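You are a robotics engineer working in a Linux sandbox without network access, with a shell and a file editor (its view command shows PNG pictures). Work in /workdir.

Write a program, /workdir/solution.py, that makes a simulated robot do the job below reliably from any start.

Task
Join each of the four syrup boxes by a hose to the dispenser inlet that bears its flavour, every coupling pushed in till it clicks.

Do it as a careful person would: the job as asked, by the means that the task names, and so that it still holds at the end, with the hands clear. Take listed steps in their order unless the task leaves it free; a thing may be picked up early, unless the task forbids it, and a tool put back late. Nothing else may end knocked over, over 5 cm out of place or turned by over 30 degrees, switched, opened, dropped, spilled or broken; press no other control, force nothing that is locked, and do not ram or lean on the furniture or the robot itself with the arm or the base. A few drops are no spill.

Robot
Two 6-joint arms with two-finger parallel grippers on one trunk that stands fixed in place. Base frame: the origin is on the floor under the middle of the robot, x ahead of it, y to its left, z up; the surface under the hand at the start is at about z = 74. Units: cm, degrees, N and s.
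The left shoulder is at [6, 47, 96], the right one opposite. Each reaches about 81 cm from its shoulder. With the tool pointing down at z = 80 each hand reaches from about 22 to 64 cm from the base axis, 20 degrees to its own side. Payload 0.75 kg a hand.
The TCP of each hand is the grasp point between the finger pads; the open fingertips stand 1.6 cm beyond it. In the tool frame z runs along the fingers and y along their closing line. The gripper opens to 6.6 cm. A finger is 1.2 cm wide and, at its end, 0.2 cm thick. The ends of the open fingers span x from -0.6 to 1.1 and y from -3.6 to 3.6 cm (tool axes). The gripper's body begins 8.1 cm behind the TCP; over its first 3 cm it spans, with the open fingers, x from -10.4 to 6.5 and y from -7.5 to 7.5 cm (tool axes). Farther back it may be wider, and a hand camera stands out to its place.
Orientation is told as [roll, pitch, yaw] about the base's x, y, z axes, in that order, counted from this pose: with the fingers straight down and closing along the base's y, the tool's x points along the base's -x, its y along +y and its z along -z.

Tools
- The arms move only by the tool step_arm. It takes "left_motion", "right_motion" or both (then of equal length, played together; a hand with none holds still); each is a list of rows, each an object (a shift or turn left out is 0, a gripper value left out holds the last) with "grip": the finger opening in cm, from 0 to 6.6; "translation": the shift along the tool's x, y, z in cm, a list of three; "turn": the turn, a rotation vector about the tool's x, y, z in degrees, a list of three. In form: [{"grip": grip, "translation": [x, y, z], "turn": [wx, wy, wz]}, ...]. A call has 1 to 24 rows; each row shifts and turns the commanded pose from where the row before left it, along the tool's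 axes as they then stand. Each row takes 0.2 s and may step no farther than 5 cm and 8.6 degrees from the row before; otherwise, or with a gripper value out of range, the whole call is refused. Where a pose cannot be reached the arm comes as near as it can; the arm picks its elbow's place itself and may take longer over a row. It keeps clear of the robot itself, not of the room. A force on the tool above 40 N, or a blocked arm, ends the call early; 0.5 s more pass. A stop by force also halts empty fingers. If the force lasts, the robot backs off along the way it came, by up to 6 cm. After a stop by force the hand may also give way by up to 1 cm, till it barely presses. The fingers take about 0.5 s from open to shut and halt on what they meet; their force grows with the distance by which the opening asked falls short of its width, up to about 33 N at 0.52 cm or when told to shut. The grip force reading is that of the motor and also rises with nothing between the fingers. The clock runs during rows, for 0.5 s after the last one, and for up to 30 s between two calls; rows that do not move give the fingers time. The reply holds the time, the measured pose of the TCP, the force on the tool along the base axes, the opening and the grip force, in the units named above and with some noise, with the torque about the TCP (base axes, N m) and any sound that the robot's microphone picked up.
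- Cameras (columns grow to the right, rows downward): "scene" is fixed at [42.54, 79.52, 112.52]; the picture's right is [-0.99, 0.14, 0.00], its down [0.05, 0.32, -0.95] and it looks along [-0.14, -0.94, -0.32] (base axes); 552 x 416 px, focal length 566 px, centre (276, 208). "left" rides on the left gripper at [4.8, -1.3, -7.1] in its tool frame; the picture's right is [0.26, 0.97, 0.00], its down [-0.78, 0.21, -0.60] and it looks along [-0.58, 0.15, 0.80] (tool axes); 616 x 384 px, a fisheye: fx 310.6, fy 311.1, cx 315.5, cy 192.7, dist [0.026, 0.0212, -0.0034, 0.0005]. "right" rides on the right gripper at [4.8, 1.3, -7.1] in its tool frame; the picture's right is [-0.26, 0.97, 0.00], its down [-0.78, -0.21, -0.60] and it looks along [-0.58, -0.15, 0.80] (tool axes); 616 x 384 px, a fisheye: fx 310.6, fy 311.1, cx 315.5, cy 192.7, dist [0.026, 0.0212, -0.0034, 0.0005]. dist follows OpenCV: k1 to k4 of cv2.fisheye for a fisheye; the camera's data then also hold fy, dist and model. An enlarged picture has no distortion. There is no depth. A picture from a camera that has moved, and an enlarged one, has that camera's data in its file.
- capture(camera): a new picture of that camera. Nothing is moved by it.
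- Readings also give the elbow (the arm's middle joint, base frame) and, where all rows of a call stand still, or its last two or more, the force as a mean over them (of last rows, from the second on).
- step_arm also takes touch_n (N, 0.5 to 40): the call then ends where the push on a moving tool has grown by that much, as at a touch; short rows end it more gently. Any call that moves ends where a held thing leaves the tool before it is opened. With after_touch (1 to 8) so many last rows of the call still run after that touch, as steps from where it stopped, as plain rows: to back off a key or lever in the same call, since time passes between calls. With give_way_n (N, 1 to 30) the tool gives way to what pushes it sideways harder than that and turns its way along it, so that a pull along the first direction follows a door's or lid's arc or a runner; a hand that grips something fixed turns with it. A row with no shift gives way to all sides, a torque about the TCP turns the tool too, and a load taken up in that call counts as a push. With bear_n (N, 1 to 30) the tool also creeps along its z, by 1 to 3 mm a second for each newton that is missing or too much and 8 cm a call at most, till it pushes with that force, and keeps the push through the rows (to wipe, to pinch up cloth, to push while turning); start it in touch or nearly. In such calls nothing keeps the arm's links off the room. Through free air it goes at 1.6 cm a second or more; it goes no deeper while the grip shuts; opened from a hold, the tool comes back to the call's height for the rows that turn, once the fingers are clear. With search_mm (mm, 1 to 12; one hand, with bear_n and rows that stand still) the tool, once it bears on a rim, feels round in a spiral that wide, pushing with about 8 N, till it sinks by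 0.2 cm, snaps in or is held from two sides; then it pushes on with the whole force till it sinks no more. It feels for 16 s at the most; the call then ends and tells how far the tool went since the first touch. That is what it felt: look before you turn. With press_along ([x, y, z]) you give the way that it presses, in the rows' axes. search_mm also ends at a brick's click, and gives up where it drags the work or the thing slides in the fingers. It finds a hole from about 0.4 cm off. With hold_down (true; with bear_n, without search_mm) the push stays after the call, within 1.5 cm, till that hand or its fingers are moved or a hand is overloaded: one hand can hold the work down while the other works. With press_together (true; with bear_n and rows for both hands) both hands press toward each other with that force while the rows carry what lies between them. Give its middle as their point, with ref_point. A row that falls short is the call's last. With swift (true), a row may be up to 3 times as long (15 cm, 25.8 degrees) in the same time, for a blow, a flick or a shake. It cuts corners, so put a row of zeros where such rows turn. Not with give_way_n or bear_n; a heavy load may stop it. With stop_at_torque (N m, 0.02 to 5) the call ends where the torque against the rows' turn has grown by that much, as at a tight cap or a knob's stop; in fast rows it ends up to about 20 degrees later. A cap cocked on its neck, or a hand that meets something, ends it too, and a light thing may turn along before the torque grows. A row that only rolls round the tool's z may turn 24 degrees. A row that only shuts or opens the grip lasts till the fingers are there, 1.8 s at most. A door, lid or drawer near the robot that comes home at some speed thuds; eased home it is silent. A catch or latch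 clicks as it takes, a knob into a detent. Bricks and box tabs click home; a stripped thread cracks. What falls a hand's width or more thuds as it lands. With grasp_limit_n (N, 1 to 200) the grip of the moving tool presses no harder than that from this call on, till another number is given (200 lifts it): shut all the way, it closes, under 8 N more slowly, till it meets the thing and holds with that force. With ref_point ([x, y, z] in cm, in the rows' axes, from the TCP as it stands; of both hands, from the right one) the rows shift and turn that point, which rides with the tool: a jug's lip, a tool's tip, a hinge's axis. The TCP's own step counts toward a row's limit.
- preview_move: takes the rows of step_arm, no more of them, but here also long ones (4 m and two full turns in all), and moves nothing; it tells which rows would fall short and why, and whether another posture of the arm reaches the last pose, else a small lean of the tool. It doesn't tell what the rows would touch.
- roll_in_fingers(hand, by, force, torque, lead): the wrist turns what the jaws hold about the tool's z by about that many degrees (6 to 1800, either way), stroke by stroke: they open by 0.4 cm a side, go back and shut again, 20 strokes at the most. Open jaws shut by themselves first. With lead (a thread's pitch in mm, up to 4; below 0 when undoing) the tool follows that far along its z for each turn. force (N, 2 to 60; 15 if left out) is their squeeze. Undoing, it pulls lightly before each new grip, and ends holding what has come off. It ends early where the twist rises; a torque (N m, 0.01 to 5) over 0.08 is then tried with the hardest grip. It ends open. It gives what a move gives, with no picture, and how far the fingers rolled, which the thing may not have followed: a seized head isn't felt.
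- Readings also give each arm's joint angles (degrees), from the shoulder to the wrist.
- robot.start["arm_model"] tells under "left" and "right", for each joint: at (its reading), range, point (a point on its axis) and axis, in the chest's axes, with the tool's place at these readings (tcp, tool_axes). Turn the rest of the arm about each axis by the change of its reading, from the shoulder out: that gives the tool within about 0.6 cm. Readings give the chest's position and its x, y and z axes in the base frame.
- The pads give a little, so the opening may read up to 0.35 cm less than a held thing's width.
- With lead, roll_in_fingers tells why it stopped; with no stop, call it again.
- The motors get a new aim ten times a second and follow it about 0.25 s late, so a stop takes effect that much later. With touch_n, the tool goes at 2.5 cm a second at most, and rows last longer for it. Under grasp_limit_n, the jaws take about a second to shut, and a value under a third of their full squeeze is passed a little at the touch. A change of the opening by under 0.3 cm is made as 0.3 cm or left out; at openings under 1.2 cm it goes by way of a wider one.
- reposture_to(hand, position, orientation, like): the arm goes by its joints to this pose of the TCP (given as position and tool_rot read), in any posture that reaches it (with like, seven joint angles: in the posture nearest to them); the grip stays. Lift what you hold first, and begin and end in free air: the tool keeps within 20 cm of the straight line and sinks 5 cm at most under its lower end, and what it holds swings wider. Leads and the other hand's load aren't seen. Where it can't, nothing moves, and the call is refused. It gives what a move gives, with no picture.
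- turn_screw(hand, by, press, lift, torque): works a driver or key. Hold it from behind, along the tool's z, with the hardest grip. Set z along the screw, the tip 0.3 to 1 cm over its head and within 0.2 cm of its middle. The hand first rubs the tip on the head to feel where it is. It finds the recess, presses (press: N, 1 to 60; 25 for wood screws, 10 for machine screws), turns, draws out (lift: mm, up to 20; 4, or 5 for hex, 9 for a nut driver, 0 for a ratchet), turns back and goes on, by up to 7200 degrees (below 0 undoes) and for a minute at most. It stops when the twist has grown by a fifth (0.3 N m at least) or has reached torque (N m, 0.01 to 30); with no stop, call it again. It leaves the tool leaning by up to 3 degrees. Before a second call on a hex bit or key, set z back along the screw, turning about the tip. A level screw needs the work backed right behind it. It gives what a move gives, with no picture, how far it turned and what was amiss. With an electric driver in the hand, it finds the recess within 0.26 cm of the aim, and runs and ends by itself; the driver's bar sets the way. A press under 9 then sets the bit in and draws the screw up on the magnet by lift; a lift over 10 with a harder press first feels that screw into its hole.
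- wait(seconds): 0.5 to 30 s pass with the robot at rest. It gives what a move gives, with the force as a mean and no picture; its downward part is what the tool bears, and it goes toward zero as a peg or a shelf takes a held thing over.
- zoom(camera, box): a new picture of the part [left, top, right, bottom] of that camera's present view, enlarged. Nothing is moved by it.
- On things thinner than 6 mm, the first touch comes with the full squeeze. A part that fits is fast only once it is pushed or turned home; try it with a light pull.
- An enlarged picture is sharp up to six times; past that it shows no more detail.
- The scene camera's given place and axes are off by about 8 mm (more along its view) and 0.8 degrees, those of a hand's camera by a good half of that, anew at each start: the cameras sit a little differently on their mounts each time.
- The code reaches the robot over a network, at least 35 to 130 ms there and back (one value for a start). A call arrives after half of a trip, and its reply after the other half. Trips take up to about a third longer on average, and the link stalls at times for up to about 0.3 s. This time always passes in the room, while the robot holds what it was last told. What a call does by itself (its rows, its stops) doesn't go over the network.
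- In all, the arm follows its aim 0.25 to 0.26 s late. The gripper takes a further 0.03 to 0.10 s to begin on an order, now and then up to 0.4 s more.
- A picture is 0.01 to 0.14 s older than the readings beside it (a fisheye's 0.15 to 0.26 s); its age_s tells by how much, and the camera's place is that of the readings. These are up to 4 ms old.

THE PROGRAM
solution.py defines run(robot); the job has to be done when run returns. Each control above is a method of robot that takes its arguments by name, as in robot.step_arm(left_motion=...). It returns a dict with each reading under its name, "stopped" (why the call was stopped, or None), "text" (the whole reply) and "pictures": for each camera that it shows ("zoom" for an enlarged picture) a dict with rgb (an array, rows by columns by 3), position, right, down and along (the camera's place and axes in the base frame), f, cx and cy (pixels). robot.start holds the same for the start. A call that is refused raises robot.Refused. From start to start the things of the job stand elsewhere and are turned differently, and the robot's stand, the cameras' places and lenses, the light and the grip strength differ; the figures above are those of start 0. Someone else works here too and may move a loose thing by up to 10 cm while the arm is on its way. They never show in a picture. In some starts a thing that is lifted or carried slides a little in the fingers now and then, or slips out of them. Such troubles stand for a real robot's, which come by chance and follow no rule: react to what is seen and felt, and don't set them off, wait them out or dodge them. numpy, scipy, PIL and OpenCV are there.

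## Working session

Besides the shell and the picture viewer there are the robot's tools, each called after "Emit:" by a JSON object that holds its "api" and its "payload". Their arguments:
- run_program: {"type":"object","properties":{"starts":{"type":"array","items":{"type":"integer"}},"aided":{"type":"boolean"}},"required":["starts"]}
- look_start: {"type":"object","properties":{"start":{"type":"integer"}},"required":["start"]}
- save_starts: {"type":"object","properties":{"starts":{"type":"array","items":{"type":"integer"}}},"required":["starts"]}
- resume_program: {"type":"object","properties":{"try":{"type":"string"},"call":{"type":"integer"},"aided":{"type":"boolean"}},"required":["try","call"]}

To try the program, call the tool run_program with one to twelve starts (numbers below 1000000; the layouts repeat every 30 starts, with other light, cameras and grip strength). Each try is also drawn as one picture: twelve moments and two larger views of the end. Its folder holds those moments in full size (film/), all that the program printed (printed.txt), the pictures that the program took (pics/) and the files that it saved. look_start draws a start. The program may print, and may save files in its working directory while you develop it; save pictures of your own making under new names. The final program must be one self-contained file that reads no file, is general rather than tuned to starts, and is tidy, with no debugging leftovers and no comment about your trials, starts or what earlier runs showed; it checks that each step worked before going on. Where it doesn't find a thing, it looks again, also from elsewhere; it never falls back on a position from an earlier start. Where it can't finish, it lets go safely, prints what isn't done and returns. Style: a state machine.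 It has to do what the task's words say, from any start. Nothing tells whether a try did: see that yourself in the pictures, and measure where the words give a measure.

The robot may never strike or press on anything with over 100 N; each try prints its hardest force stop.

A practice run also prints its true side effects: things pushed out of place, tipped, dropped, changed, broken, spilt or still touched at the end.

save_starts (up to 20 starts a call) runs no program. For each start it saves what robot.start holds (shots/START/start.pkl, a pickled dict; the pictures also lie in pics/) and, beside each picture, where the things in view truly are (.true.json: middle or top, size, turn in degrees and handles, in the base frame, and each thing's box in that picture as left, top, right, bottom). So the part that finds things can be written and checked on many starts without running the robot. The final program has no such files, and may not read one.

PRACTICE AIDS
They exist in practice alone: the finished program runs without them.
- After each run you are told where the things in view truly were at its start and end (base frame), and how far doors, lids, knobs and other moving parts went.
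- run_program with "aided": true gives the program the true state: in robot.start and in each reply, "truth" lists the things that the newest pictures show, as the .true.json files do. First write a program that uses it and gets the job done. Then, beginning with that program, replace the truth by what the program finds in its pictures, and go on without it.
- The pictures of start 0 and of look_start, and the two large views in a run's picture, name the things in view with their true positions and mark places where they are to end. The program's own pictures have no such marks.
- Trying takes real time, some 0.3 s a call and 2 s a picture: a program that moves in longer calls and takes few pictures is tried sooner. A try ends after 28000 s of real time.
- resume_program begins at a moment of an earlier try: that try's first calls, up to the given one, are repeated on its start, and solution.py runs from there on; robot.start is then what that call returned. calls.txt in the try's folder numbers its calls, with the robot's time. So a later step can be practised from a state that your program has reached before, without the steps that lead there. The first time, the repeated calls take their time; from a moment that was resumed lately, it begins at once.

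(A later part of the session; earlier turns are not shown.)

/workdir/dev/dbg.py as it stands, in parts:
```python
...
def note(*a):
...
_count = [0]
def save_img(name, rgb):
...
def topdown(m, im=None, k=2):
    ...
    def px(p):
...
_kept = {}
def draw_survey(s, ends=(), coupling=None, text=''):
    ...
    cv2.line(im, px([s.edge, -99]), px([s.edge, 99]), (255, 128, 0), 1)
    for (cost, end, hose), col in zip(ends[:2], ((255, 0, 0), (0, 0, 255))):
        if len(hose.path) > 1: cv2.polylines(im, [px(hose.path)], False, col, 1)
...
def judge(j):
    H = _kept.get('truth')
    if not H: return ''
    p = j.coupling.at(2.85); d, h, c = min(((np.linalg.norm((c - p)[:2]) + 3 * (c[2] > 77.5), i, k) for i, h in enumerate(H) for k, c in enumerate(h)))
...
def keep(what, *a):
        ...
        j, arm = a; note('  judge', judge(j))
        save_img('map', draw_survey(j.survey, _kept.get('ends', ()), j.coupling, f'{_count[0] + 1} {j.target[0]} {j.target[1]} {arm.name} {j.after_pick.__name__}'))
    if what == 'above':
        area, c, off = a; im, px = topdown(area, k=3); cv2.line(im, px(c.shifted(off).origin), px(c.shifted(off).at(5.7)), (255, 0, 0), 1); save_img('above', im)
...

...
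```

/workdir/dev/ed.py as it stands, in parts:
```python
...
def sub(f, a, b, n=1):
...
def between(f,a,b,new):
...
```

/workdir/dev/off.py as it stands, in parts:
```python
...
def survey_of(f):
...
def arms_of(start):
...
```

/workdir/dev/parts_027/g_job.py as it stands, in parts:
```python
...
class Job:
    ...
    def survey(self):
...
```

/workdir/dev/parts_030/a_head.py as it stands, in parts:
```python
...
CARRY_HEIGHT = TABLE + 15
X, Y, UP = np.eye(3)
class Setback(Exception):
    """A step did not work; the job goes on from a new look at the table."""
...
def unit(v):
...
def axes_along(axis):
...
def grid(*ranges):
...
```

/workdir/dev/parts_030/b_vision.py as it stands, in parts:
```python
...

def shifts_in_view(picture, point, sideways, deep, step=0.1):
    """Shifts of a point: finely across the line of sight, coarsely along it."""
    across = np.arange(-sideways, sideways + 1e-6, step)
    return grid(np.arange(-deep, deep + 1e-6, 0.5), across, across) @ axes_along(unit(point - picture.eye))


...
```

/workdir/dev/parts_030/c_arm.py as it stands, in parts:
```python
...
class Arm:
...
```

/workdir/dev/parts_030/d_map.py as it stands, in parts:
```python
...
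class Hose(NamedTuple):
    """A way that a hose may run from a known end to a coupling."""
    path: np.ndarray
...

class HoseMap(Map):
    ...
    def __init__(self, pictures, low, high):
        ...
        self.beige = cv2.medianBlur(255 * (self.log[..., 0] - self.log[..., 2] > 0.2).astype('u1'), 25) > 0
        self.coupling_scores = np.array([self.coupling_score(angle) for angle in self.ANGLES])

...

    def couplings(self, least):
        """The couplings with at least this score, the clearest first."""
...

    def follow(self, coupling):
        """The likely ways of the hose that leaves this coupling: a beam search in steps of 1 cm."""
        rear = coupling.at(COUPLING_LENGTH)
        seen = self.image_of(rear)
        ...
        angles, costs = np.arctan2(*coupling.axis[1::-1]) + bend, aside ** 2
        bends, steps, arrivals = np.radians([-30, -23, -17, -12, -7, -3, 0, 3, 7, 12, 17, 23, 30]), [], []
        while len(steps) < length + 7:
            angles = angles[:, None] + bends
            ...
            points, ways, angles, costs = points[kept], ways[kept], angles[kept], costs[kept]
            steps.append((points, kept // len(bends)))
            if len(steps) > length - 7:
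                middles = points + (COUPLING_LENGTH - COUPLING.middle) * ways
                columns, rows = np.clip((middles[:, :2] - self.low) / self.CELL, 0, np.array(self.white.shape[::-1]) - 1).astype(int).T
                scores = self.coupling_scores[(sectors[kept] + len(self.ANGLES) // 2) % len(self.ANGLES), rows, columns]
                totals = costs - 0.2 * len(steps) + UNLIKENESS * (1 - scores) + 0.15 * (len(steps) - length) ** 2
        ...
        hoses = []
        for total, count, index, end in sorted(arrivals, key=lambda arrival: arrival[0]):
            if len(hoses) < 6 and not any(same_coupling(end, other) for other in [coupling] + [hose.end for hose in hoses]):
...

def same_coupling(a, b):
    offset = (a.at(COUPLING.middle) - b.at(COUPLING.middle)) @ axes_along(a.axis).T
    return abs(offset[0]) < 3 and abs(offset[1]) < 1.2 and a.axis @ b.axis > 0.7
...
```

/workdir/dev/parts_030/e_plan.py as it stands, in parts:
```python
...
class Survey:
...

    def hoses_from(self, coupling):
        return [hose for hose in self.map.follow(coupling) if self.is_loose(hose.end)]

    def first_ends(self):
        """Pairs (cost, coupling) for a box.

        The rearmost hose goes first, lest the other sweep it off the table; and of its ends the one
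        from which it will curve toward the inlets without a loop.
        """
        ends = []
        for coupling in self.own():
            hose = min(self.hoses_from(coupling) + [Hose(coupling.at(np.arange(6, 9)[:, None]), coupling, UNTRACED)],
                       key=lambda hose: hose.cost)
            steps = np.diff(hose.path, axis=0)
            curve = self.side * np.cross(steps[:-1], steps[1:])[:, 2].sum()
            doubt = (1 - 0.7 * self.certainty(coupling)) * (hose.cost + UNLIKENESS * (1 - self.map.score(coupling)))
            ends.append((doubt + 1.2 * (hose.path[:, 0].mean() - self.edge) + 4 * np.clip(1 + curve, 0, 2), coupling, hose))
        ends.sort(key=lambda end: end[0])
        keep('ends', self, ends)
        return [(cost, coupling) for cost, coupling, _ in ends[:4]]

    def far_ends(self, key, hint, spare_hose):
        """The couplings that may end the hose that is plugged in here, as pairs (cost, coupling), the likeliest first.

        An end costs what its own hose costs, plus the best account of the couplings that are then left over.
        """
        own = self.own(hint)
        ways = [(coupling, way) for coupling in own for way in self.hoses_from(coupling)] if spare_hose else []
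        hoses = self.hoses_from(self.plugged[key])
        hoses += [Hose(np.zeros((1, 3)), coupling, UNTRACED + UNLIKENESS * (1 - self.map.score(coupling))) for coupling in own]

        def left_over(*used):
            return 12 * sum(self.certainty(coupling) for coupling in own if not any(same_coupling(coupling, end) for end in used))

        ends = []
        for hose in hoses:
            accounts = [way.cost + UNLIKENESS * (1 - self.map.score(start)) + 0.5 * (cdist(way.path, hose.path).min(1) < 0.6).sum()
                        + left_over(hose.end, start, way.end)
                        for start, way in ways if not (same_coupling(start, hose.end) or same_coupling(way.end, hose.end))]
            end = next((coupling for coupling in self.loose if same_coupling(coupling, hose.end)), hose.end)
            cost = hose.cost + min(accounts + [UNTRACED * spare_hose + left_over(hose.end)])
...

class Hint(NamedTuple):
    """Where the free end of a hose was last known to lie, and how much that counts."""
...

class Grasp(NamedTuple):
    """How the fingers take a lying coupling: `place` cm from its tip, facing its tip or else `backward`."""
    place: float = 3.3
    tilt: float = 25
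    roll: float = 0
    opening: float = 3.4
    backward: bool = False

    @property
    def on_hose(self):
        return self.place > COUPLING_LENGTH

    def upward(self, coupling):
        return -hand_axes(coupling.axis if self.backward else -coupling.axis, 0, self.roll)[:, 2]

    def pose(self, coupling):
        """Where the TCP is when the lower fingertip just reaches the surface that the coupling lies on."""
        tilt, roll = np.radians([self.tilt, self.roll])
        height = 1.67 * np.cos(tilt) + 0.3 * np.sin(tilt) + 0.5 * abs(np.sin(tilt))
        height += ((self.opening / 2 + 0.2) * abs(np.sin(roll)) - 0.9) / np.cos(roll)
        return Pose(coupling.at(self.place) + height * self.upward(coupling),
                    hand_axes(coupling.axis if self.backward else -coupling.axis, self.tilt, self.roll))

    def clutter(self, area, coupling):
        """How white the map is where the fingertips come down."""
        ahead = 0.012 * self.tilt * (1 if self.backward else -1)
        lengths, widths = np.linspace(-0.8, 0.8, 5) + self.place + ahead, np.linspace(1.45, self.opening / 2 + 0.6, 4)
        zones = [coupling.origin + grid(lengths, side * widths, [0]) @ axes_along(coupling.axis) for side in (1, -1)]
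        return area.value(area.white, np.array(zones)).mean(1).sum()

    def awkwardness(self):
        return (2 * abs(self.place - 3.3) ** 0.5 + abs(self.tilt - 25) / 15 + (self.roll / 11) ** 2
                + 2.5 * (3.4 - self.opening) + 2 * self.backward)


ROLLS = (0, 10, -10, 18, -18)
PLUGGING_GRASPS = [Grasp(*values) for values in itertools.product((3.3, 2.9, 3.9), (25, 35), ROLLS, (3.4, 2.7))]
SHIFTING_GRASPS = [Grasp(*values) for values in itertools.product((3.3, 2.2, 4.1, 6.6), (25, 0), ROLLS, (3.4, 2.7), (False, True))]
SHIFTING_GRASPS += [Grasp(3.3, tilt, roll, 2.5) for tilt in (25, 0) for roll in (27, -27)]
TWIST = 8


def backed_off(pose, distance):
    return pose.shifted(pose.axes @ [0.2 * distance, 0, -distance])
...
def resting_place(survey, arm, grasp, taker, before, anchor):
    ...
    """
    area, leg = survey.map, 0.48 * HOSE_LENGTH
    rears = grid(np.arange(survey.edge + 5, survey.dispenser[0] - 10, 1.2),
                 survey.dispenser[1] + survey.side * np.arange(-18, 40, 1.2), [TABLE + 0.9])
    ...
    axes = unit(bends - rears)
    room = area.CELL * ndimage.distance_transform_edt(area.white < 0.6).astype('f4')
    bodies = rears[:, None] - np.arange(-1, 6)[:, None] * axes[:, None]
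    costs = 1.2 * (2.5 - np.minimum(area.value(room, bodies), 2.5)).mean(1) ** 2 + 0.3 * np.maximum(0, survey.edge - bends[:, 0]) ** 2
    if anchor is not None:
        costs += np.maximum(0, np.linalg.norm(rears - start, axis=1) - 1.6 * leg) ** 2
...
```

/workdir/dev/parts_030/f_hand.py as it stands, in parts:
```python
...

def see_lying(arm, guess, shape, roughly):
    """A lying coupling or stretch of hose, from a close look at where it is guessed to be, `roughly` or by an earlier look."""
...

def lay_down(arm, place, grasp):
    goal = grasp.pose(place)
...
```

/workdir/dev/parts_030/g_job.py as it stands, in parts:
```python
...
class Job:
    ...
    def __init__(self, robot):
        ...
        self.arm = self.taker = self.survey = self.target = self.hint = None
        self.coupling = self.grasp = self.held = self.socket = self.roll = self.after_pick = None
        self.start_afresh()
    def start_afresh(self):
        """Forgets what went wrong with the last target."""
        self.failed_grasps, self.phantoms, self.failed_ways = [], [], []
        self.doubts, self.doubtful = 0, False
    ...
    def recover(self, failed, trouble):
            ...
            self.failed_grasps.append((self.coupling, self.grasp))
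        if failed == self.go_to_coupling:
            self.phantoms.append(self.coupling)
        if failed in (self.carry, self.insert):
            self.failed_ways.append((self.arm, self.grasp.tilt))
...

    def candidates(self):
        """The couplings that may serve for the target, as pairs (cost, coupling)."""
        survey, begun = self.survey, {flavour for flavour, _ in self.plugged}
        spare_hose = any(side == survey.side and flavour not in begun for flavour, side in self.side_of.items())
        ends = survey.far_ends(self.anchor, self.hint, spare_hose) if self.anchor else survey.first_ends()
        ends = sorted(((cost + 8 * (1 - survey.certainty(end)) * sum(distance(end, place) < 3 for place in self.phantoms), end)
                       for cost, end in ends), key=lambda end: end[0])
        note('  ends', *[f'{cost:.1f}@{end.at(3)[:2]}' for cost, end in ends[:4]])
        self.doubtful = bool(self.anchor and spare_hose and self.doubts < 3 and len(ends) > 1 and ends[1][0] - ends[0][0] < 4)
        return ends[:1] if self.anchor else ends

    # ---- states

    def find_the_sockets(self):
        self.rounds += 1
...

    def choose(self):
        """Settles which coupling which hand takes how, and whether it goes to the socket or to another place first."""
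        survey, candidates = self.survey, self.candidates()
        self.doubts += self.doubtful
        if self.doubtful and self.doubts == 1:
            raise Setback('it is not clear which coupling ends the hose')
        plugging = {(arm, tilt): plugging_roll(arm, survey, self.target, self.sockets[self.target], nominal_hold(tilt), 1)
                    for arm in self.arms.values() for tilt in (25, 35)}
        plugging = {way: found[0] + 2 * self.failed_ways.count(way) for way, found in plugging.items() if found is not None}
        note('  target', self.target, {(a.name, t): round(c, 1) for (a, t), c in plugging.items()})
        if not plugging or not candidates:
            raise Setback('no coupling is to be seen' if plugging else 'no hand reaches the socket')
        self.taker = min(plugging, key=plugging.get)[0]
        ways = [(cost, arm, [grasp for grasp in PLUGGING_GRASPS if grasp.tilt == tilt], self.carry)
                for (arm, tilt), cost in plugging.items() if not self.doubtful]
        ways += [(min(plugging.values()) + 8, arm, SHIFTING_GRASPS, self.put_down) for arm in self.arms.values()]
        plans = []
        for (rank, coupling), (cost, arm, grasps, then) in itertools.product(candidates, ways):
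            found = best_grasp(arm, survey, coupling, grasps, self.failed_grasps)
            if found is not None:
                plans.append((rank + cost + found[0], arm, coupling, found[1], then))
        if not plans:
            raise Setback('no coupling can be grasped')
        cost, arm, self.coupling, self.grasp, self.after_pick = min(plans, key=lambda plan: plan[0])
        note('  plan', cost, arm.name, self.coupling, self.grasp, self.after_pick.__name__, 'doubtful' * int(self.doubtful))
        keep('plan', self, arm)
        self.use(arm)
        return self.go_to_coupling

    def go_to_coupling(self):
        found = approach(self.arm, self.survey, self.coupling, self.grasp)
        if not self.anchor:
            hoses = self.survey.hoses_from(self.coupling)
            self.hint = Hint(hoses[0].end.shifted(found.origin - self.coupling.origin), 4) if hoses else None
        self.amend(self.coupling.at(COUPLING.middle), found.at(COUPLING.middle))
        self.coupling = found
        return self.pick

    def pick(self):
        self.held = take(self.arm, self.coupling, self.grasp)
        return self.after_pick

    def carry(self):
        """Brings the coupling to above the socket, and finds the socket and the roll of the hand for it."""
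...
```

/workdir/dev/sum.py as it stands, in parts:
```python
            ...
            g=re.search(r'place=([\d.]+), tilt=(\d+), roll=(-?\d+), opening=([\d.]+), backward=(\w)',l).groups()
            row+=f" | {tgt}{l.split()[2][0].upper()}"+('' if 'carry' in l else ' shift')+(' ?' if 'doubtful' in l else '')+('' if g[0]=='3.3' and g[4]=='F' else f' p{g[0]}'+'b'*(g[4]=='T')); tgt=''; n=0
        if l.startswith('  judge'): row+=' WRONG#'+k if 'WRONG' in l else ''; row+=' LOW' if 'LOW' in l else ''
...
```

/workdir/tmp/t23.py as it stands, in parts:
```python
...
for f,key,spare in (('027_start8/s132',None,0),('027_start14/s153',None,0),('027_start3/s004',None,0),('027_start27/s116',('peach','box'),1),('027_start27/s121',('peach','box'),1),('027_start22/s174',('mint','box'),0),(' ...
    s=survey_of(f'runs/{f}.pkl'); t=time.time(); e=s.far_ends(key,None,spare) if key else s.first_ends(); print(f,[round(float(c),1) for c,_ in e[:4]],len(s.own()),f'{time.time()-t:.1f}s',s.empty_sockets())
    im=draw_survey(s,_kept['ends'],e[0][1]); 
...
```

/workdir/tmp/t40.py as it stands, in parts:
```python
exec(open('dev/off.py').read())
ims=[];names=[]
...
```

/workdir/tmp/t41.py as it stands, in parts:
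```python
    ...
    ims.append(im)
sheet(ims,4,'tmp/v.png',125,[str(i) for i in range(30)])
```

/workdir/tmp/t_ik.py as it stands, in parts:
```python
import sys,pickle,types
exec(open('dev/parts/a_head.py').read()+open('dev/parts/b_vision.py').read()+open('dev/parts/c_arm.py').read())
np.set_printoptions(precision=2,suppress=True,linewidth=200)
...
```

```bash
cd /workdir; cat > tmp/e1.py <<'E'
exec(open('dev/ed.py').read())
# ---- map
sub('d_map.py','''    """A way that a hose may run from a known end to a coupling."""''','''    """A way that a hose may run, in steps of 1 cm, to the coupling at its end."""''')
sub('d_map.py','''    def follow(self, coupling):
        """The likely ways of the hose that leaves this coupling: a beam search in steps of 1 cm."""
''','''    def follow(self, coupling, edge):
        """The likely ways of the hose that leaves this coupling, by a beam search; one may hang over the table's edge."""
''')
sub('d_map.py','''        bends, steps, arrivals = np.radians([-30, -23, -17, -12, -7, -3, 0, 3, 7, 12, 17, 23, 30]), [], []
''','''        bends, steps, arrivals, hanging = np.radians([-30, -23, -17, -12, -7, -3, 0, 3, 7, 12, 17, 23, 30]), [], [], []
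''')
sub('d_map.py','''            steps.append((points, kept // len(bends)))
''','''            steps.append((points, kept // len(bends)))
            for i in np.flatnonzero((points[:, 0] < edge - 1.5) & (ways[:, 0] < -0.5) & (len(steps) < length))[:1]:
                end = lying(points[i] - (length + 3 - len(steps)) * X, X)
                hanging.append((costs[i] - 0.2 * len(steps) + UNLIKENESS, len(steps), i, end))
''')
sub('d_map.py','''in sorted(arrivals, key=lambda arrival: arrival[0]):''','''in sorted(arrivals + sorted(hanging)[:1], key=lambda arrival: arrival[0]):''')
sub('d_map.py','''def same_coupling(a, b):
''','''def untraced(coupling):
    """The first stretch of a coupling's hose, taken to be straight."""
    return Hose(coupling.at(COUPLING_LENGTH + np.arange(6, 0, -1)[:, None]), coupling, UNTRACED)


def same_coupling(a, b):
''')
sub('d_map.py','''        self.coupling_scores = np.array(''','''        self.room = self.CELL * ndimage.distance_transform_edt(self.white < 0.6).astype('f4')
        self.coupling_scores = np.array(''')
sub('d_map.py','''    def couplings(self, least):''','''    def crowding(self, middles, axes):
        """How near to other hoses couplings would lie at these places."""
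        bodies = middles[:, None] + np.arange(-3, 4)[:, None] * axes[:, None]
        return (2.5 - np.minimum(self.value(self.room, bodies), 2.5)).mean(1) ** 2

    def couplings(self, least):''')
# ---- survey
between('e_plan.py','    def hoses_from(self, coupling):','class Hint(','''    def hoses_from(self, coupling):
        return [hose for hose in self.map.follow(coupling, self.edge)
                if self.is_loose(hose.end) or hose.path[-1, 0] < self.edge]

    def exposure(self, places):
        """How far places lie within the strip where a coupling may slip off the table or out of the hands' reach."""
        return np.maximum(0, max(self.edge + 6, Arm.TRUNK_FRONT + 11) - places[..., 0])

    def first_ends(self, spare_hose):
        """The hoses whose ends may go to a box, the best first.

        Of two hoses the rear one goes first, lest the other sweep it off the table. Of a hose's ends the one goes first
        from which it will curve toward the inlets without a loop, unless the other lies exposed.
        """
        ends = []
        for coupling in self.own():
            stub = untraced(coupling)
            hose = min(self.hoses_from(coupling) + [stub._replace(path=stub.path[::-1])], key=lambda hose: hose.cost)
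            steps = np.diff(hose.path, axis=0)
            curve = self.side * np.cross(steps[:-1], steps[1:])[:, 2].sum()
            cost = (1 - 0.7 * self.certainty(coupling)) * (hose.cost + UNLIKENESS * (1 - self.map.score(coupling)))
            cost += spare_hose * max(0, hose.path[:, 0].mean() - self.edge - 8) + 2 * np.clip(1 - curve, 0, 2)
            cost += min(8, 2.5 * self.exposure(hose.end.at(COUPLING.middle)))
            ends.append(Hose(hose.path[::-1], coupling, cost))
        return sorted(ends, key=lambda hose: hose.cost)[:4]

    def far_ends(self, key, hint, spare_hose):
        """The ways that the hose may run that is plugged in here, the likeliest first.

        A way costs what it costs by itself, plus the best account of the couplings that are then left over.
        """
        own = self.own(hint)
        ways = [(coupling, way) for coupling in own for way in self.hoses_from(coupling)] if spare_hose else []
        hoses = self.hoses_from(self.plugged[key])
        hoses += [untraced(coupling)._replace(cost=UNTRACED + UNLIKENESS * (1 - self.map.score(coupling))) for coupling in own]

        def left_over(*used):
            return 12 * sum(self.certainty(coupling) for coupling in own if not any(same_coupling(coupling, end) for end in used))

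        ends = []
        for hose in hoses:
            accounts = [way.cost + UNLIKENESS * (1 - self.map.score(start)) + 0.5 * (cdist(way.path, hose.path).min(1) < 0.6).sum()
                        + left_over(hose.end, start, way.end)
                        for start, way in ways if not (same_coupling(start, hose.end) or same_coupling(way.end, hose.end))]
            end = next((coupling for coupling in self.loose if same_coupling(coupling, hose.end)), hose.end)
            cost = hose.cost + min(accounts + [UNTRACED * spare_hose + left_over(hose.end)])
            ends.append(Hose(hose.path, end, cost - (hint.weight * np.exp(-(distance(hint.place, end) / 6) ** 2) if hint else 0)))
        ends.sort(key=lambda hose: hose.cost)
        return [hose for i, hose in enumerate(ends) if not any(same_coupling(hose.end, other.end) for other in ends[:i])]


''')
between('e_plan.py','class Grasp(NamedTuple):','def backed_off(','''class Grasp(NamedTuple):
    """How the fingers take a lying coupling: `place` cm from its tip, facing its tip or else `backward`.

    A stretch of hose is taken like a coupling that would lie in its place.
    """
    place: float = 3.3
    tilt: float = 25
    roll: float = 0
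    opening: float = 3.4
    backward: bool = False
    on_hose: bool = False

    def upward(self, coupling):
        return -hand_axes(coupling.axis if self.backward else -coupling.axis, 0, self.roll)[:, 2]

    def pose(self, coupling):
        """Where the TCP is when the lower fingertip just reaches the surface that the coupling lies on."""
        tilt, roll = np.radians([self.tilt, self.roll])
        height = 1.67 * np.cos(tilt) + 0.3 * np.sin(tilt) + 0.5 * abs(np.sin(tilt))
        height += ((self.opening / 2 + 0.2) * abs(np.sin(roll)) - 0.9) / np.cos(roll)
        return Pose(coupling.at(self.place) + height * self.upward(coupling),
                    hand_axes(coupling.axis if self.backward else -coupling.axis, self.tilt, self.roll))

    def clutter(self, area, coupling):
        """How white the map is where the fingertips come down."""
        ahead = 0.012 * self.tilt * (1 if self.backward else -1)
        length, inner = (1.8, 0.95) if self.on_hose else (0.8, 1.45)
        lengths, widths = np.linspace(-length, length, 5) + self.place + ahead, np.linspace(inner, self.opening / 2 + 0.6, 4)
        zones = [coupling.origin + grid(lengths, side * widths, [0]) @ axes_along(coupling.axis) for side in (1, -1)]
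        return area.value(area.white, np.array(zones)).mean(1).sum() * (1 + 2 * self.on_hose)

    def awkwardness(self):
        if self.on_hose:
            return self.tilt / 20 + (self.roll / 8) ** 2 + 3.4 - self.opening
        return (2 * abs(self.place - 3.3) ** 0.5 + abs(self.tilt - 25) / 15 + (self.roll / 11) ** 2
                + 2.5 * (3.4 - self.opening) + 2 * self.backward)


ROLLS = (0, 10, -10, 18, -18)
PLUGGING_GRASPS = [Grasp(*values) for values in itertools.product((3.3, 2.9, 3.9), (25, 35), ROLLS, (3.4, 2.7))]
SHIFTING_GRASPS = [Grasp(*values) for values in itertools.product((3.3, 2.2, 4.1), (25, 0), ROLLS, (3.4, 2.7), (False, True))]
SHIFTING_GRASPS += [Grasp(3.3, tilt, roll, 2.5) for tilt in (25, 0) for roll in (27, -27)]
TUGGING_GRASPS = [Grasp(3.1, *values, True) for values in itertools.product((0, 20), (0, 10, -10), (3, 2.2), (False, True))]
TWIST, TUG_HEIGHT = 8, 2.5


''')
sub('e_plan.py','''    room = area.CELL * ndimage.distance_transform_edt(area.white < 0.6).astype('f4')
    bodies = rears[:, None] - np.arange(-1, 6)[:, None] * axes[:, None]
    costs = 1.2 * (2.5 - np.minimum(area.value(room, bodies), 2.5)).mean(1) ** 2 + 0.3 * np.maximum(0, survey.edge - bends[:, 0]) ** 2
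''','''    costs = 1.2 * survey.map.crowding(rears - 2 * axes, axes) + 0.3 * np.maximum(0, survey.edge - bends[:, 0]) ** 2
''')
sub('e_plan.py','''    area, leg = survey.map, 0.48 * HOSE_LENGTH
''','''    leg = 0.48 * HOSE_LENGTH
''')
open('dev/parts/e_plan.py','a').write('''

def dragged(chain, shifts):
    """The middles and axes of the coupling that ends a chain of points, after each shift of the chain's first link."""
    lengths = np.linalg.norm(np.diff(chain, axis=0), axis=1)
    chains = np.repeat(chain[:, None], len(shifts), 1)
    for _ in range(10):
        chains[:2] += shifts / 10
        for i in range(2, len(chain)):
            chains[i] = chains[i - 1] + lengths[i - 1] * unit(chains[i] - chains[i - 1])
    return chains[-1], unit(chains[-2] - chains[-1])


class Tug(NamedTuple):
    """A pull on a stretch of hose, which draws the hose's end into the open."""
    cost: float
    arm: Arm
    stretch: Line
    grasp: Grasp
    shift: np.ndarray
    outcome: Line


def tugs_on(hose, arms, survey, anchor, failures):
    """Yields ways to tug at a hose; `anchor` is the coupling at its far end, if that is plugged in."""
    chain = np.vstack([hose.path, hose.end.at(COUPLING.middle)]) * [1, 1, 0]
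    shifts = grid(*[np.arange(-22, 23, 2.0)] * 2, [0])
    for i in range(2 if anchor is None else 14, len(chain) - 3, 2):
        stretch = lying(chain[i], unit(chain[i - 2] - chain[i + 2]))
        if chain[i, 0] < survey.edge + 1 or survey.map.whiteness(stretch) < 0.5:
            continue
        middles, axes = dragged(np.vstack([chain[i], chain[i + 4:-2:4], chain[-1]]), shifts)
        ahead, aside = (middles - survey.dispenser)[:, :2].T * [[1], [survey.side]]
        costs = (1.5 * survey.map.crowding(middles, axes) + 3 * np.maximum(0, axes[:, 0]) + 0.15 * np.linalg.norm(shifts, axis=1)
                 + survey.exposure(middles - 2 * X) + np.maximum(0, ahead + 12) + np.maximum(0, np.abs(aside - 15) - 25))
        places = chain[i] + shifts
        usable = (places[:, 0] > survey.edge + 3) & (np.abs(places[:, 1] - survey.dispenser[1]) < 52)
        if anchor is not None:
            usable &= np.abs(np.linalg.norm((places - anchor.at(COUPLING_LENGTH))[:, :2], axis=1) - 0.7 * min(i, 28)) < 0.2 * i
        for arm in arms:
            cost, grasp = best_grasp(arm, survey, stretch, TUGGING_GRASPS, failures) or (0, None)
            for k in np.flatnonzero(usable)[np.argsort(costs[usable])][:12 * (grasp is not None)]:
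                pose = grasp.pose(stretch).shifted(shifts[k])
                if (all(arm.reaches(each, spare=1) for each in (pose, pose.raised_to(CARRY_HEIGHT + 2)))
                        and survey.obstacles.hand_clearance(pose, 3.4) > 2):
                    yield Tug(cost + costs[k] + 0.12 * (len(chain) - i), arm, stretch, grasp, shifts[k], lying(middles[k], axes[k]))
                    break
''')
sub('d_map.py','''    def crowding(self''','''    def whiteness(self, stretch):
        """How much the map looks like a straight stretch of hose there."""
        cells = stretch.at(COUPLING.middle) + grid(np.linspace(-2, 2, 9), [-0.3, 0, 0.3], [0]) @ axes_along(stretch.axis)
        return self.value(self.white, cells[None]).mean()

    def crowding(self''')
E
python3 tmp/e1.py
sed -i 's/for (cost, end, hose), col in zip/for hose, col in zip/; s/    for cost, end, hose in \[e for i, e in enumerate(ends).*/    for path, end, cost in ends[:3]:/' dev/dbg.py
cat > tmp/t43.py <<'E'
exec(open('dev/off.py').read())
ims=[]
def last(run,n): return [f for f in sorted(glob.glob(f'runs/{run}/s*.pkl')) if int(f[-7:-4])<=n][-1]
for a in sys.argv[1:]:
    run,n=a.split(':'); run=run.replace('s','_start'); f=last(run,int(n)); s=survey_of(f); A=arms_of(int(run.split('start')[1])); tg=s.d['target']
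    key=next((k for k in s.keys if k[0]==tg[0]),None); spare=tg[0] in('lemon','peach')
    e=s.far_ends(key,None,spare) if key else s.first_ends(spare); t=time.time()
    T=sorted(tugs_on(e[0],A.values(),s,s.plugged.get(key),[]),key=lambda t:t.cost)
    print(a,tg,[round(float(h.cost),1) for h in e[:4]],f'{time.time()-t:.1f}s',[(round(float(t.cost),1),t.arm.name[0]) for t in T[:4]],T[0].grasp if T else '')
    im=draw_survey(s,e,e[0].end,a); px=topdown(s.map,k=1.5)[1]
    for t,c in zip(T[:1],((0,255,255),)):
        g=t.stretch.at(3.1); cv2.arrowedLine(im,px(g),px(g+t.shift),c,2); cv2.line(im,px(t.outcome.at(1)),px(t.outcome.at(5.7)),(0,255,0),3)
    ims.append(im)
sheet(ims,3,'tmp/v.png',270)
E
python3 tmp/t43.py 029s1:157 029s3:75 029s4:139 029s5:154 029s10:21 029s11:221 029s2:30 029s3:55 030s13:130
```

```text
029s1:157 ('mint', 'inlet') [7.7, 12.9, 13.4, 14.8] 0.5s [(1.8, 'r'), (7.7, 'r'), (11.9, 'r'), (12.6, 'r')] Grasp(place=3.1, tilt=0, roll=0, opening=3, backward=False, on_hose=True)
029s3:75 ('grape', 'inlet') [10.9, 14.6, 19.1, 21.4] 0.2s [] 
029s4:139 ('grape', 'box') [4.7, 18.6, 25.1, 25.5] 0.8s [(7.6, 'l'), (8.1, 'l'), (8.7, 'l'), (9.3, 'l')] Grasp(place=3.1, tilt=0, roll=0, opening=3, backward=True, on_hose=True)
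029s5:154 ('grape', 'inlet') [6.2, 7.0, 11.6, 27.9] 0.6s [(2.7, 'l'), (2.7, 'l'), (3.6, 'l'), (3.9, 'l')] Grasp(place=3.1, tilt=0, roll=0, opening=2.2, backward=False, on_hose=True)
029s10:21 ('lemon', 'inlet') [24.5, 25.6, 41.1, 47.4] 0.1s [] 
029s11:221 ('grape', 'inlet') [1.9, 21.4, 40.2, 41.0] 0.7s [(4.7, 'l'), (5.1, 'l'), (7.6, 'l'), (10.5, 'l')] Grasp(place=3.1, tilt=0, roll=0, opening=3, backward=False, on_hose=True)
029s2:30 ('lemon', 'inlet') [19.4, 22.9, 41.5] 0.3s [(1.5, 'l'), (2.5, 'l'), (2.9, 'l'), (3.4, 'l')] Grasp(place=3.1, tilt=0, roll=0, opening=3, backward=False, on_hose=True)
029s3:55 ('grape', 'box') [15.1, 17.8, 23.3, 29.0] 1.0s [(5.7, 'l'), (5.8, 'r'), (10.0, 'l'), (10.2, 'r')] Grasp(place=3.1, tilt=20, roll=0, opening=2.2, backward=False, on_hose=True)
030s13:130 ('grape', 'inlet') [67.3, 67.3, 67.5, 68.9] 0.0s [] 
```

View /workdir/tmp/v.png

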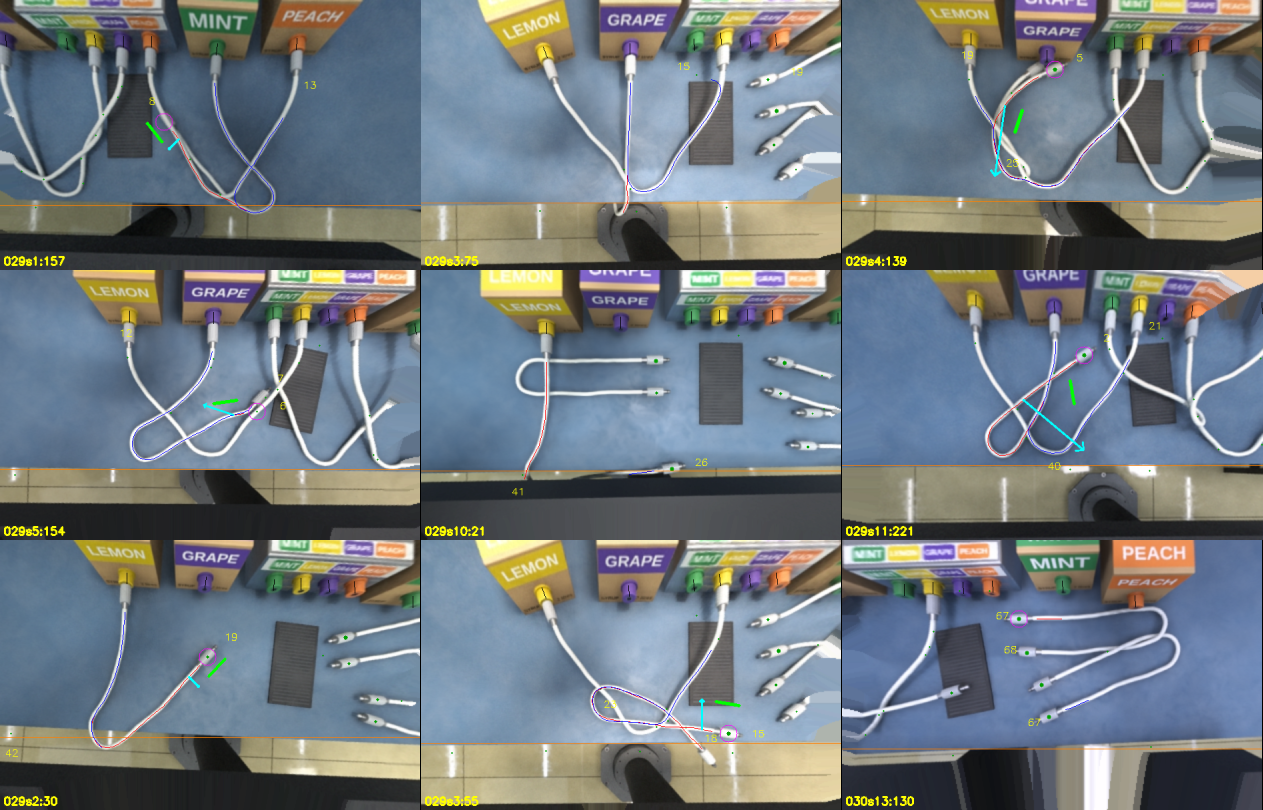

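```bash
cd /workdir; cat > tmp/e2.py <<'E'
exec(open('dev/ed.py').read())
between('e_plan.py','        ahead, aside = (middles - survey.dispenser)','        if anchor is not None:\n            usable','''        ahead, aside = (middles - survey.dispenser)[:, :2].T * [[1], [survey.side]]
        costs = (1.5 * survey.map.crowding(middles, axes) + 3 * np.maximum(0, axes[:, 0]) + 0.15 * np.linalg.norm(shifts, axis=1)
                 + survey.exposure(middles - 2 * X) + np.maximum(0, ahead + 12) + np.maximum(0, np.abs(aside - 15) - 25)
                 + np.maximum(0, 8 - np.linalg.norm(middles - chain[-1], axis=1)))
        places = chain[i] + shifts
        usable = (survey.exposure(places) < 3) & (places[:, 0] < survey.dispenser[0] - 9) & (abs(places - survey.dispenser)[:, 1] < 52)
''')
sub('e_plan.py','[:12 * (grasp is not None)]','[:40 * (grasp is not None)]')
between('f_hand.py','def see_lying(','def lay_down(','''class Covered(Setback):
    """A close look does not show a coupling in the open."""


def see_coupling(arm, guess, roughly):
    """A lying coupling, from a close look at where it is guessed to be, `roughly` or by an earlier look."""
    middle, level = guess.at(COUPLING.middle), unit(guess.axis * [1, 1, 0])
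    picture = arm.close_up(arm.picture(), middle, 5 if roughly else 4)
    axes = axes_near(level, (-12, -6, 0, 6, 12), (-12, -6, 0, 5, 10, 15))
    for sideways, deep, axes in [(1.8, 1.5, axes), (2.8, 2, axes)] if roughly else [(0.6, 0.5, [guess.axis]), (0.8, 1.5, axes)]:
        found, share = locate(picture, COUPLING, guess, shifts_in_view(picture, middle, sideways, deep), axes)
        note('  lying', found.origin - guess.origin, found.axis, share)
        if share > 0.7 and found.at(COUPLING.middle)[2] < middle[2] + 2.3:
            return found
    raise Covered('the coupling does not lie open where it was')


def see_stretch(arm, guess, roughly):
    """Likewise a stretch of hose."""
    middle, left = guess.at(COUPLING.middle), axes_along(guess.axis)[1]
    area = HoseMap([arm.picture()], middle - 8, middle + 8)
    options = [lying(middle + aside * left, axis) for axis in axes_near(guess.axis, range(-12, 13, 4))
               for aside in np.linspace(-1, 1, 41) * (2 if roughly else 0.8)]
    found = max(options, key=lambda stretch: area.whiteness(stretch) - 0.1 * distance(stretch, guess))
    note('  stretch', found.at(3.1) - middle, area.whiteness(found))
    keep('above', area, found, 0)
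    if area.whiteness(found) < 0.5:
        raise Setback('the hose does not lie where it was')
    return found


def approach(arm, survey, coupling, grasp):
    """Brings the open fingers over a surveyed coupling; returns that as the hand finds it."""
    coupling = coupling.shifted(look_from_above(arm, survey, coupling, grasp))
    hover(arm, backed_off(grasp.pose(coupling), 5.5), grip=4.2)
    return (see_stretch if grasp.on_hose else see_coupling)(arm, coupling, roughly=True)


def take(arm, coupling, grasp):
    """Grips a lying coupling from just above it; returns how it lies in the tool's axes."""
    arm.correct(backed_off(grasp.pose(coupling), 3.2))
    coupling = (see_stretch if grasp.on_hose else see_coupling)(arm, coupling, roughly=False)
    goal, upward = grasp.pose(coupling), grasp.upward(coupling)
    # A hose is so thin that the fingertips have to touch the table.
    heights, slack = ((2.4, 1.4, 0.6, 0, -0.4, -0.8), 0.4) if grasp.on_hose else ((2.4, 1.4, 0.6, 0, 0), 0.75)
    for height in heights:
        if grasp.on_hose or (arm.pose.position - goal.position) @ upward > 0.25:
            arm.correct(goal.shifted(height * upward), grip=grasp.opening)
        note('   down', (arm.pose.position - goal.position) @ axes_along(coupling.axis).T, np.array(arm.reply[arm.name + '_force']))
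        short = (arm.pose.position - goal.position) @ upward - height
        if short > (slack if height <= 0 else 0.75):
            arm.follow([arm.aim.shifted(short * upward)])
            break
    if short + height > 0.7:
        raise Setback('a finger has come down on something')
    arm.grip(0, grasp_limit_n=9 if grasp.on_hose else 200)
    note('  opening', arm.opening)
    check_grip(arm, grasp)
    return coupling.to_tool(arm.pose)


def lift(arm, held, grasp):
    lifted = arm.aim.shifted(2 * UP)
    back = 2 * held.to_base(arm.pose).axis + UP
    arm.follow([lifted, lifted.shifted(back), backed_off(lifted, 5).raised_to(CARRY_HEIGHT)], step=2.5)
    check_grip(arm, grasp)


def pull(arm, shift):
    """Draws the gripped hose along, just above the table and the other hoses."""
    start = arm.aim
    arm.follow([start.shifted(TUG_HEIGHT * UP), start.shifted(shift + TUG_HEIGHT * UP)], step=1.5)
    note('  pulled', arm.opening, arm.pose.position - start.position - shift)
    arm.follow([start.shifted(shift + UP)], step=1.5)


def check_grip(arm, grasp):
    least, most = (0.25, 1.2) if grasp.on_hose else (1.45, 2.0)
    if not least < arm.opening < most:
        raise Setback('the fingers do not hold what they should')


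''')
sub('b_vision.py','''def shifts_in_view(picture, point, sideways, deep, step=0.1):
    """Shifts of a point: finely across the line of sight, coarsely along it."""
    across = np.arange(-sideways, sideways + 1e-6, step)''','''def shifts_in_view(picture, point, sideways, deep):
    """Shifts of a point: finely across the line of sight, coarsely along it."""
    across = np.arange(-sideways, sideways + 1e-6, 0.1)''')
between('g_job.py','    def candidates(self):','    # ---- states','''    def candidates(self):
        """The hoses whose ends may serve for the target, the best first."""
        survey, begun = self.survey, {flavour for flavour, _ in self.plugged} | {self.target[0]}
        spare_hose = any(side == survey.side and flavour not in begun for flavour, side in self.side_of.items())
        hoses = survey.far_ends(self.anchor, self.hint, spare_hose) if self.anchor else survey.first_ends(spare_hose)
        for i, (path, end, cost) in enumerate(hoses):
            hoses[i] = Hose(path, end, cost + 8 * (1 - survey.certainty(end)) * sum(distance(end, place) < 3 for place in self.phantoms))
        hoses.sort(key=lambda hose: hose.cost)
        note('  ends', *[f'{cost:.1f}@{end.at(3)[:2]}' for _, end, cost in hoses[:4]])
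        keep('ends', self, hoses)
        self.doubtful = bool(self.anchor and spare_hose and self.doubts < 3 and len(hoses) > 1 and hoses[1].cost - hoses[0].cost < 4)
        return hoses

''')
between('g_job.py','    def choose(self):','    def carry(self):','''    def choose(self):
        """Settles which hand takes which coupling how, and whether that goes to the socket or to another place first."""
        survey, hoses = self.survey, self.candidates()
        self.doubts += self.doubtful
        if self.doubtful and self.doubts == 1:
            raise Setback('it is not clear which coupling ends the hose')
        plugging = {(arm, tilt): plugging_roll(arm, survey, self.target, self.sockets[self.target], nominal_hold(tilt), 1)
                    for arm in self.arms.values() for tilt in (25, 35)}
        plugging = {way: found[0] + 2 * self.failed_ways.count(way) for way, found in plugging.items() if found is not None}
        note('  target', self.target, {(a.name, t): round(c, 1) for (a, t), c in plugging.items()})
        if not plugging or not hoses:
            raise Setback('no coupling is to be seen' if plugging else 'no hand reaches the socket')
        self.taker, least = min(plugging, key=plugging.get)[0], min(plugging.values())
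        ways = [(cost - least, arm, [grasp for grasp in PLUGGING_GRASPS if grasp.tilt == tilt], self.carry)
                for (arm, tilt), cost in plugging.items() if not self.doubtful]
        ways += [(8, arm, SHIFTING_GRASPS, self.put_down) for arm in self.arms.values()]
        plans = []
        for hose, (cost, arm, grasps, then) in itertools.product(hoses[:1] if self.anchor else hoses, ways):
            found = best_grasp(arm, survey, hose.end, grasps, self.failed_grasps)
            if found is not None:
                cost += 20 * any(distance(hose.end, place) < 3 for place in self.covered)
                plans.append((hose.cost + cost + found[0], arm, hose.end, found[1], then))
        best = min(plans, key=lambda plan: plan[0], default=None)
        if best is None or best[0] > hoses[0].cost + 20:
            self.tug = best_tug(hoses[:3], self.arms.values(), survey, survey.plugged.get(self.anchor), self.failed_grasps)
            if self.tug is not None and (best is None or self.tug.cost + 14 < best[0]):
                best = self.tug.cost + 14, self.tug.arm, self.tug.stretch, self.tug.grasp, self.draw_free
        if best is None:
            raise Setback('no coupling can be grasped')
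        cost, arm, self.coupling, self.grasp, self.after_pick = best
        note('  plan', cost, arm.name, self.coupling, self.grasp, self.after_pick.__name__, 'doubtful' * int(self.doubtful))
        keep('plan', self, arm)
        self.use(arm)
        return self.go_to_coupling

    def go_to_coupling(self):
        found = approach(self.arm, self.survey, self.coupling, self.grasp)
        if not self.grasp.on_hose:
            if not self.anchor:
                hoses = self.survey.hoses_from(self.coupling)
                self.hint = Hint(hoses[0].end.shifted(found.origin - self.coupling.origin), 4) if hoses else None
            self.amend(self.coupling.at(COUPLING.middle), found.at(COUPLING.middle))
        self.coupling = found
        return self.pick

    def pick(self):
        self.held = take(self.arm, self.coupling, self.grasp)
        if not self.grasp.on_hose:
            lift(self.arm, self.held, self.grasp)
        return self.after_pick

    def draw_free(self):
        """Tugs at the hose. The next look tells what that has done; a further tug will take hold elsewhere."""
        self.failed_grasps.append((self.coupling, self.grasp))
        self.covered, self.hint = [], Hint(self.tug.outcome, 3)
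        pull(self.arm, self.tug.shift)
        return self.release

''')
sub('g_job.py','''        self.failed_grasps, self.phantoms, self.failed_ways = [], [], []''','''        self.failed_grasps, self.phantoms, self.covered, self.failed_ways = [], [], [], []''')
sub('g_job.py','''        if failed == self.go_to_coupling:
            self.phantoms.append(self.coupling)
''','''        if isinstance(trouble, Covered):
            self.phantoms.append(self.coupling)
            self.covered.append(self.coupling)
''')
sub('g_job.py','self.roll = self.after_pick = None','self.roll = self.after_pick = self.tug = None')
sub('e_plan.py','yield Tug(cost + costs[k]','yield Tug(hose.cost + cost + costs[k]')
open('dev/parts/e_plan.py','a').write('''

def best_tug(hoses, *setting):
    """The best tug on the likeliest of these hoses that allows one, or None."""
    tugs = (min(tugs_on(hose, *setting), key=lambda tug: tug.cost, default=None) for hose in hoses)
    return next((tug for tug in tugs if tug is not None), None)
''')
sub('dbg.py',"""        save_img('map', draw_survey(j.survey, _kept.get('ends', ()), j.coupling, f'{_count[0] + 1} {j.target[0]} {j.target[1]} {arm.name} {j.after_pick.__name__}'))
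""","""        im = draw_survey(j.survey, _kept.get('ends', ()), j.coupling, f'{_count[0] + 1} {j.target[0]} {j.target[1]} {arm.name} {j.after_pick.__name__}')
        if j.grasp.on_hose:
            px = topdown(j.survey.map, k=1.5)[1]; t = j.tug; g = t.stretch.at(3.1); cv2.arrowedLine(im, px(g), px(g + t.shift), (0, 255, 255), 2); cv2.line(im, px(t.outcome.at(1)), px(t.outcome.at(5.7)), (0, 255, 0), 2)
        save_img('map', im)
""")
sub('dbg.py',"    if not H: return ''","    if not H or j.grasp.on_hose: return ''")
sub('sum.py',"""('' if 'carry' in l else ' shift')""","""('' if 'carry' in l else ' TUG#'+k if 'draw_free' in l else ' shift')""")
sub('sum.py',"""('' if g[0]=='3.3' and g[4]=='F' else""","""('' if g[0]=='3.3' and g[4]=='F' or g[0]=='3.1' else""")
E
python3 tmp/e2.py; python3 -c "
import numpy as np
for s,d in ((2.8,2),(1.5,2.5)): print(len(np.arange(-s,s+1e-6,.1))**2*len(np.arange(-d,d+1e-6,.5)))
print(len(np.arange(-1.8,1.81,.15))**3)"; python3 tmp/t43.py 029s1:157 029s3:75 029s4:139 029s5:154 029s10:21 029s3:55 | cut -c1-150
```

```text
29241
10571
15625
029s1:157 ('mint', 'inlet') [7.7, 12.9, 13.4, 14.8] 0.5s [(10.3, 'r'), (16.2, 'r'), (19.6, 'r'), (21.4, 'r')] Grasp(place=3.1, tilt=0, roll=0, opening
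029s3:75 ('grape', 'inlet') [10.9, 14.6, 19.1, 21.4] 0.1s [(50.4, 'l'), (52.0, 'l'), (54.6, 'l'), (57.1, 'l')] Grasp(place=3.1, tilt=0, roll=0, openin
029s4:139 ('grape', 'box') [4.7, 18.6, 25.1, 25.5] 0.8s [(12.3, 'l'), (12.9, 'l'), (13.4, 'l'), (14.0, 'l')] Grasp(place=3.1, tilt=0, roll=0, opening=
029s5:154 ('grape', 'inlet') [6.2, 7.0, 11.6, 27.9] 0.5s [(9.2, 'l'), (9.2, 'l'), (9.8, 'l'), (10.1, 'l')] Grasp(place=3.1, tilt=0, roll=0, opening=2.
029s10:21 ('lemon', 'inlet') [24.5, 25.6, 41.1, 47.4] 0.1s [(68.2, 'l')] Grasp(place=3.1, tilt=20, roll=0, opening=3, backward=False, on_hose=True)
029s3:55 ('grape', 'box') [15.1, 17.8, 23.3, 29.0] 0.8s [(21.1, 'l'), (21.2, 'r'), (25.4, 'l'), (25.6, 'r')] Grasp(place=3.1, tilt=20, roll=0, opening
```

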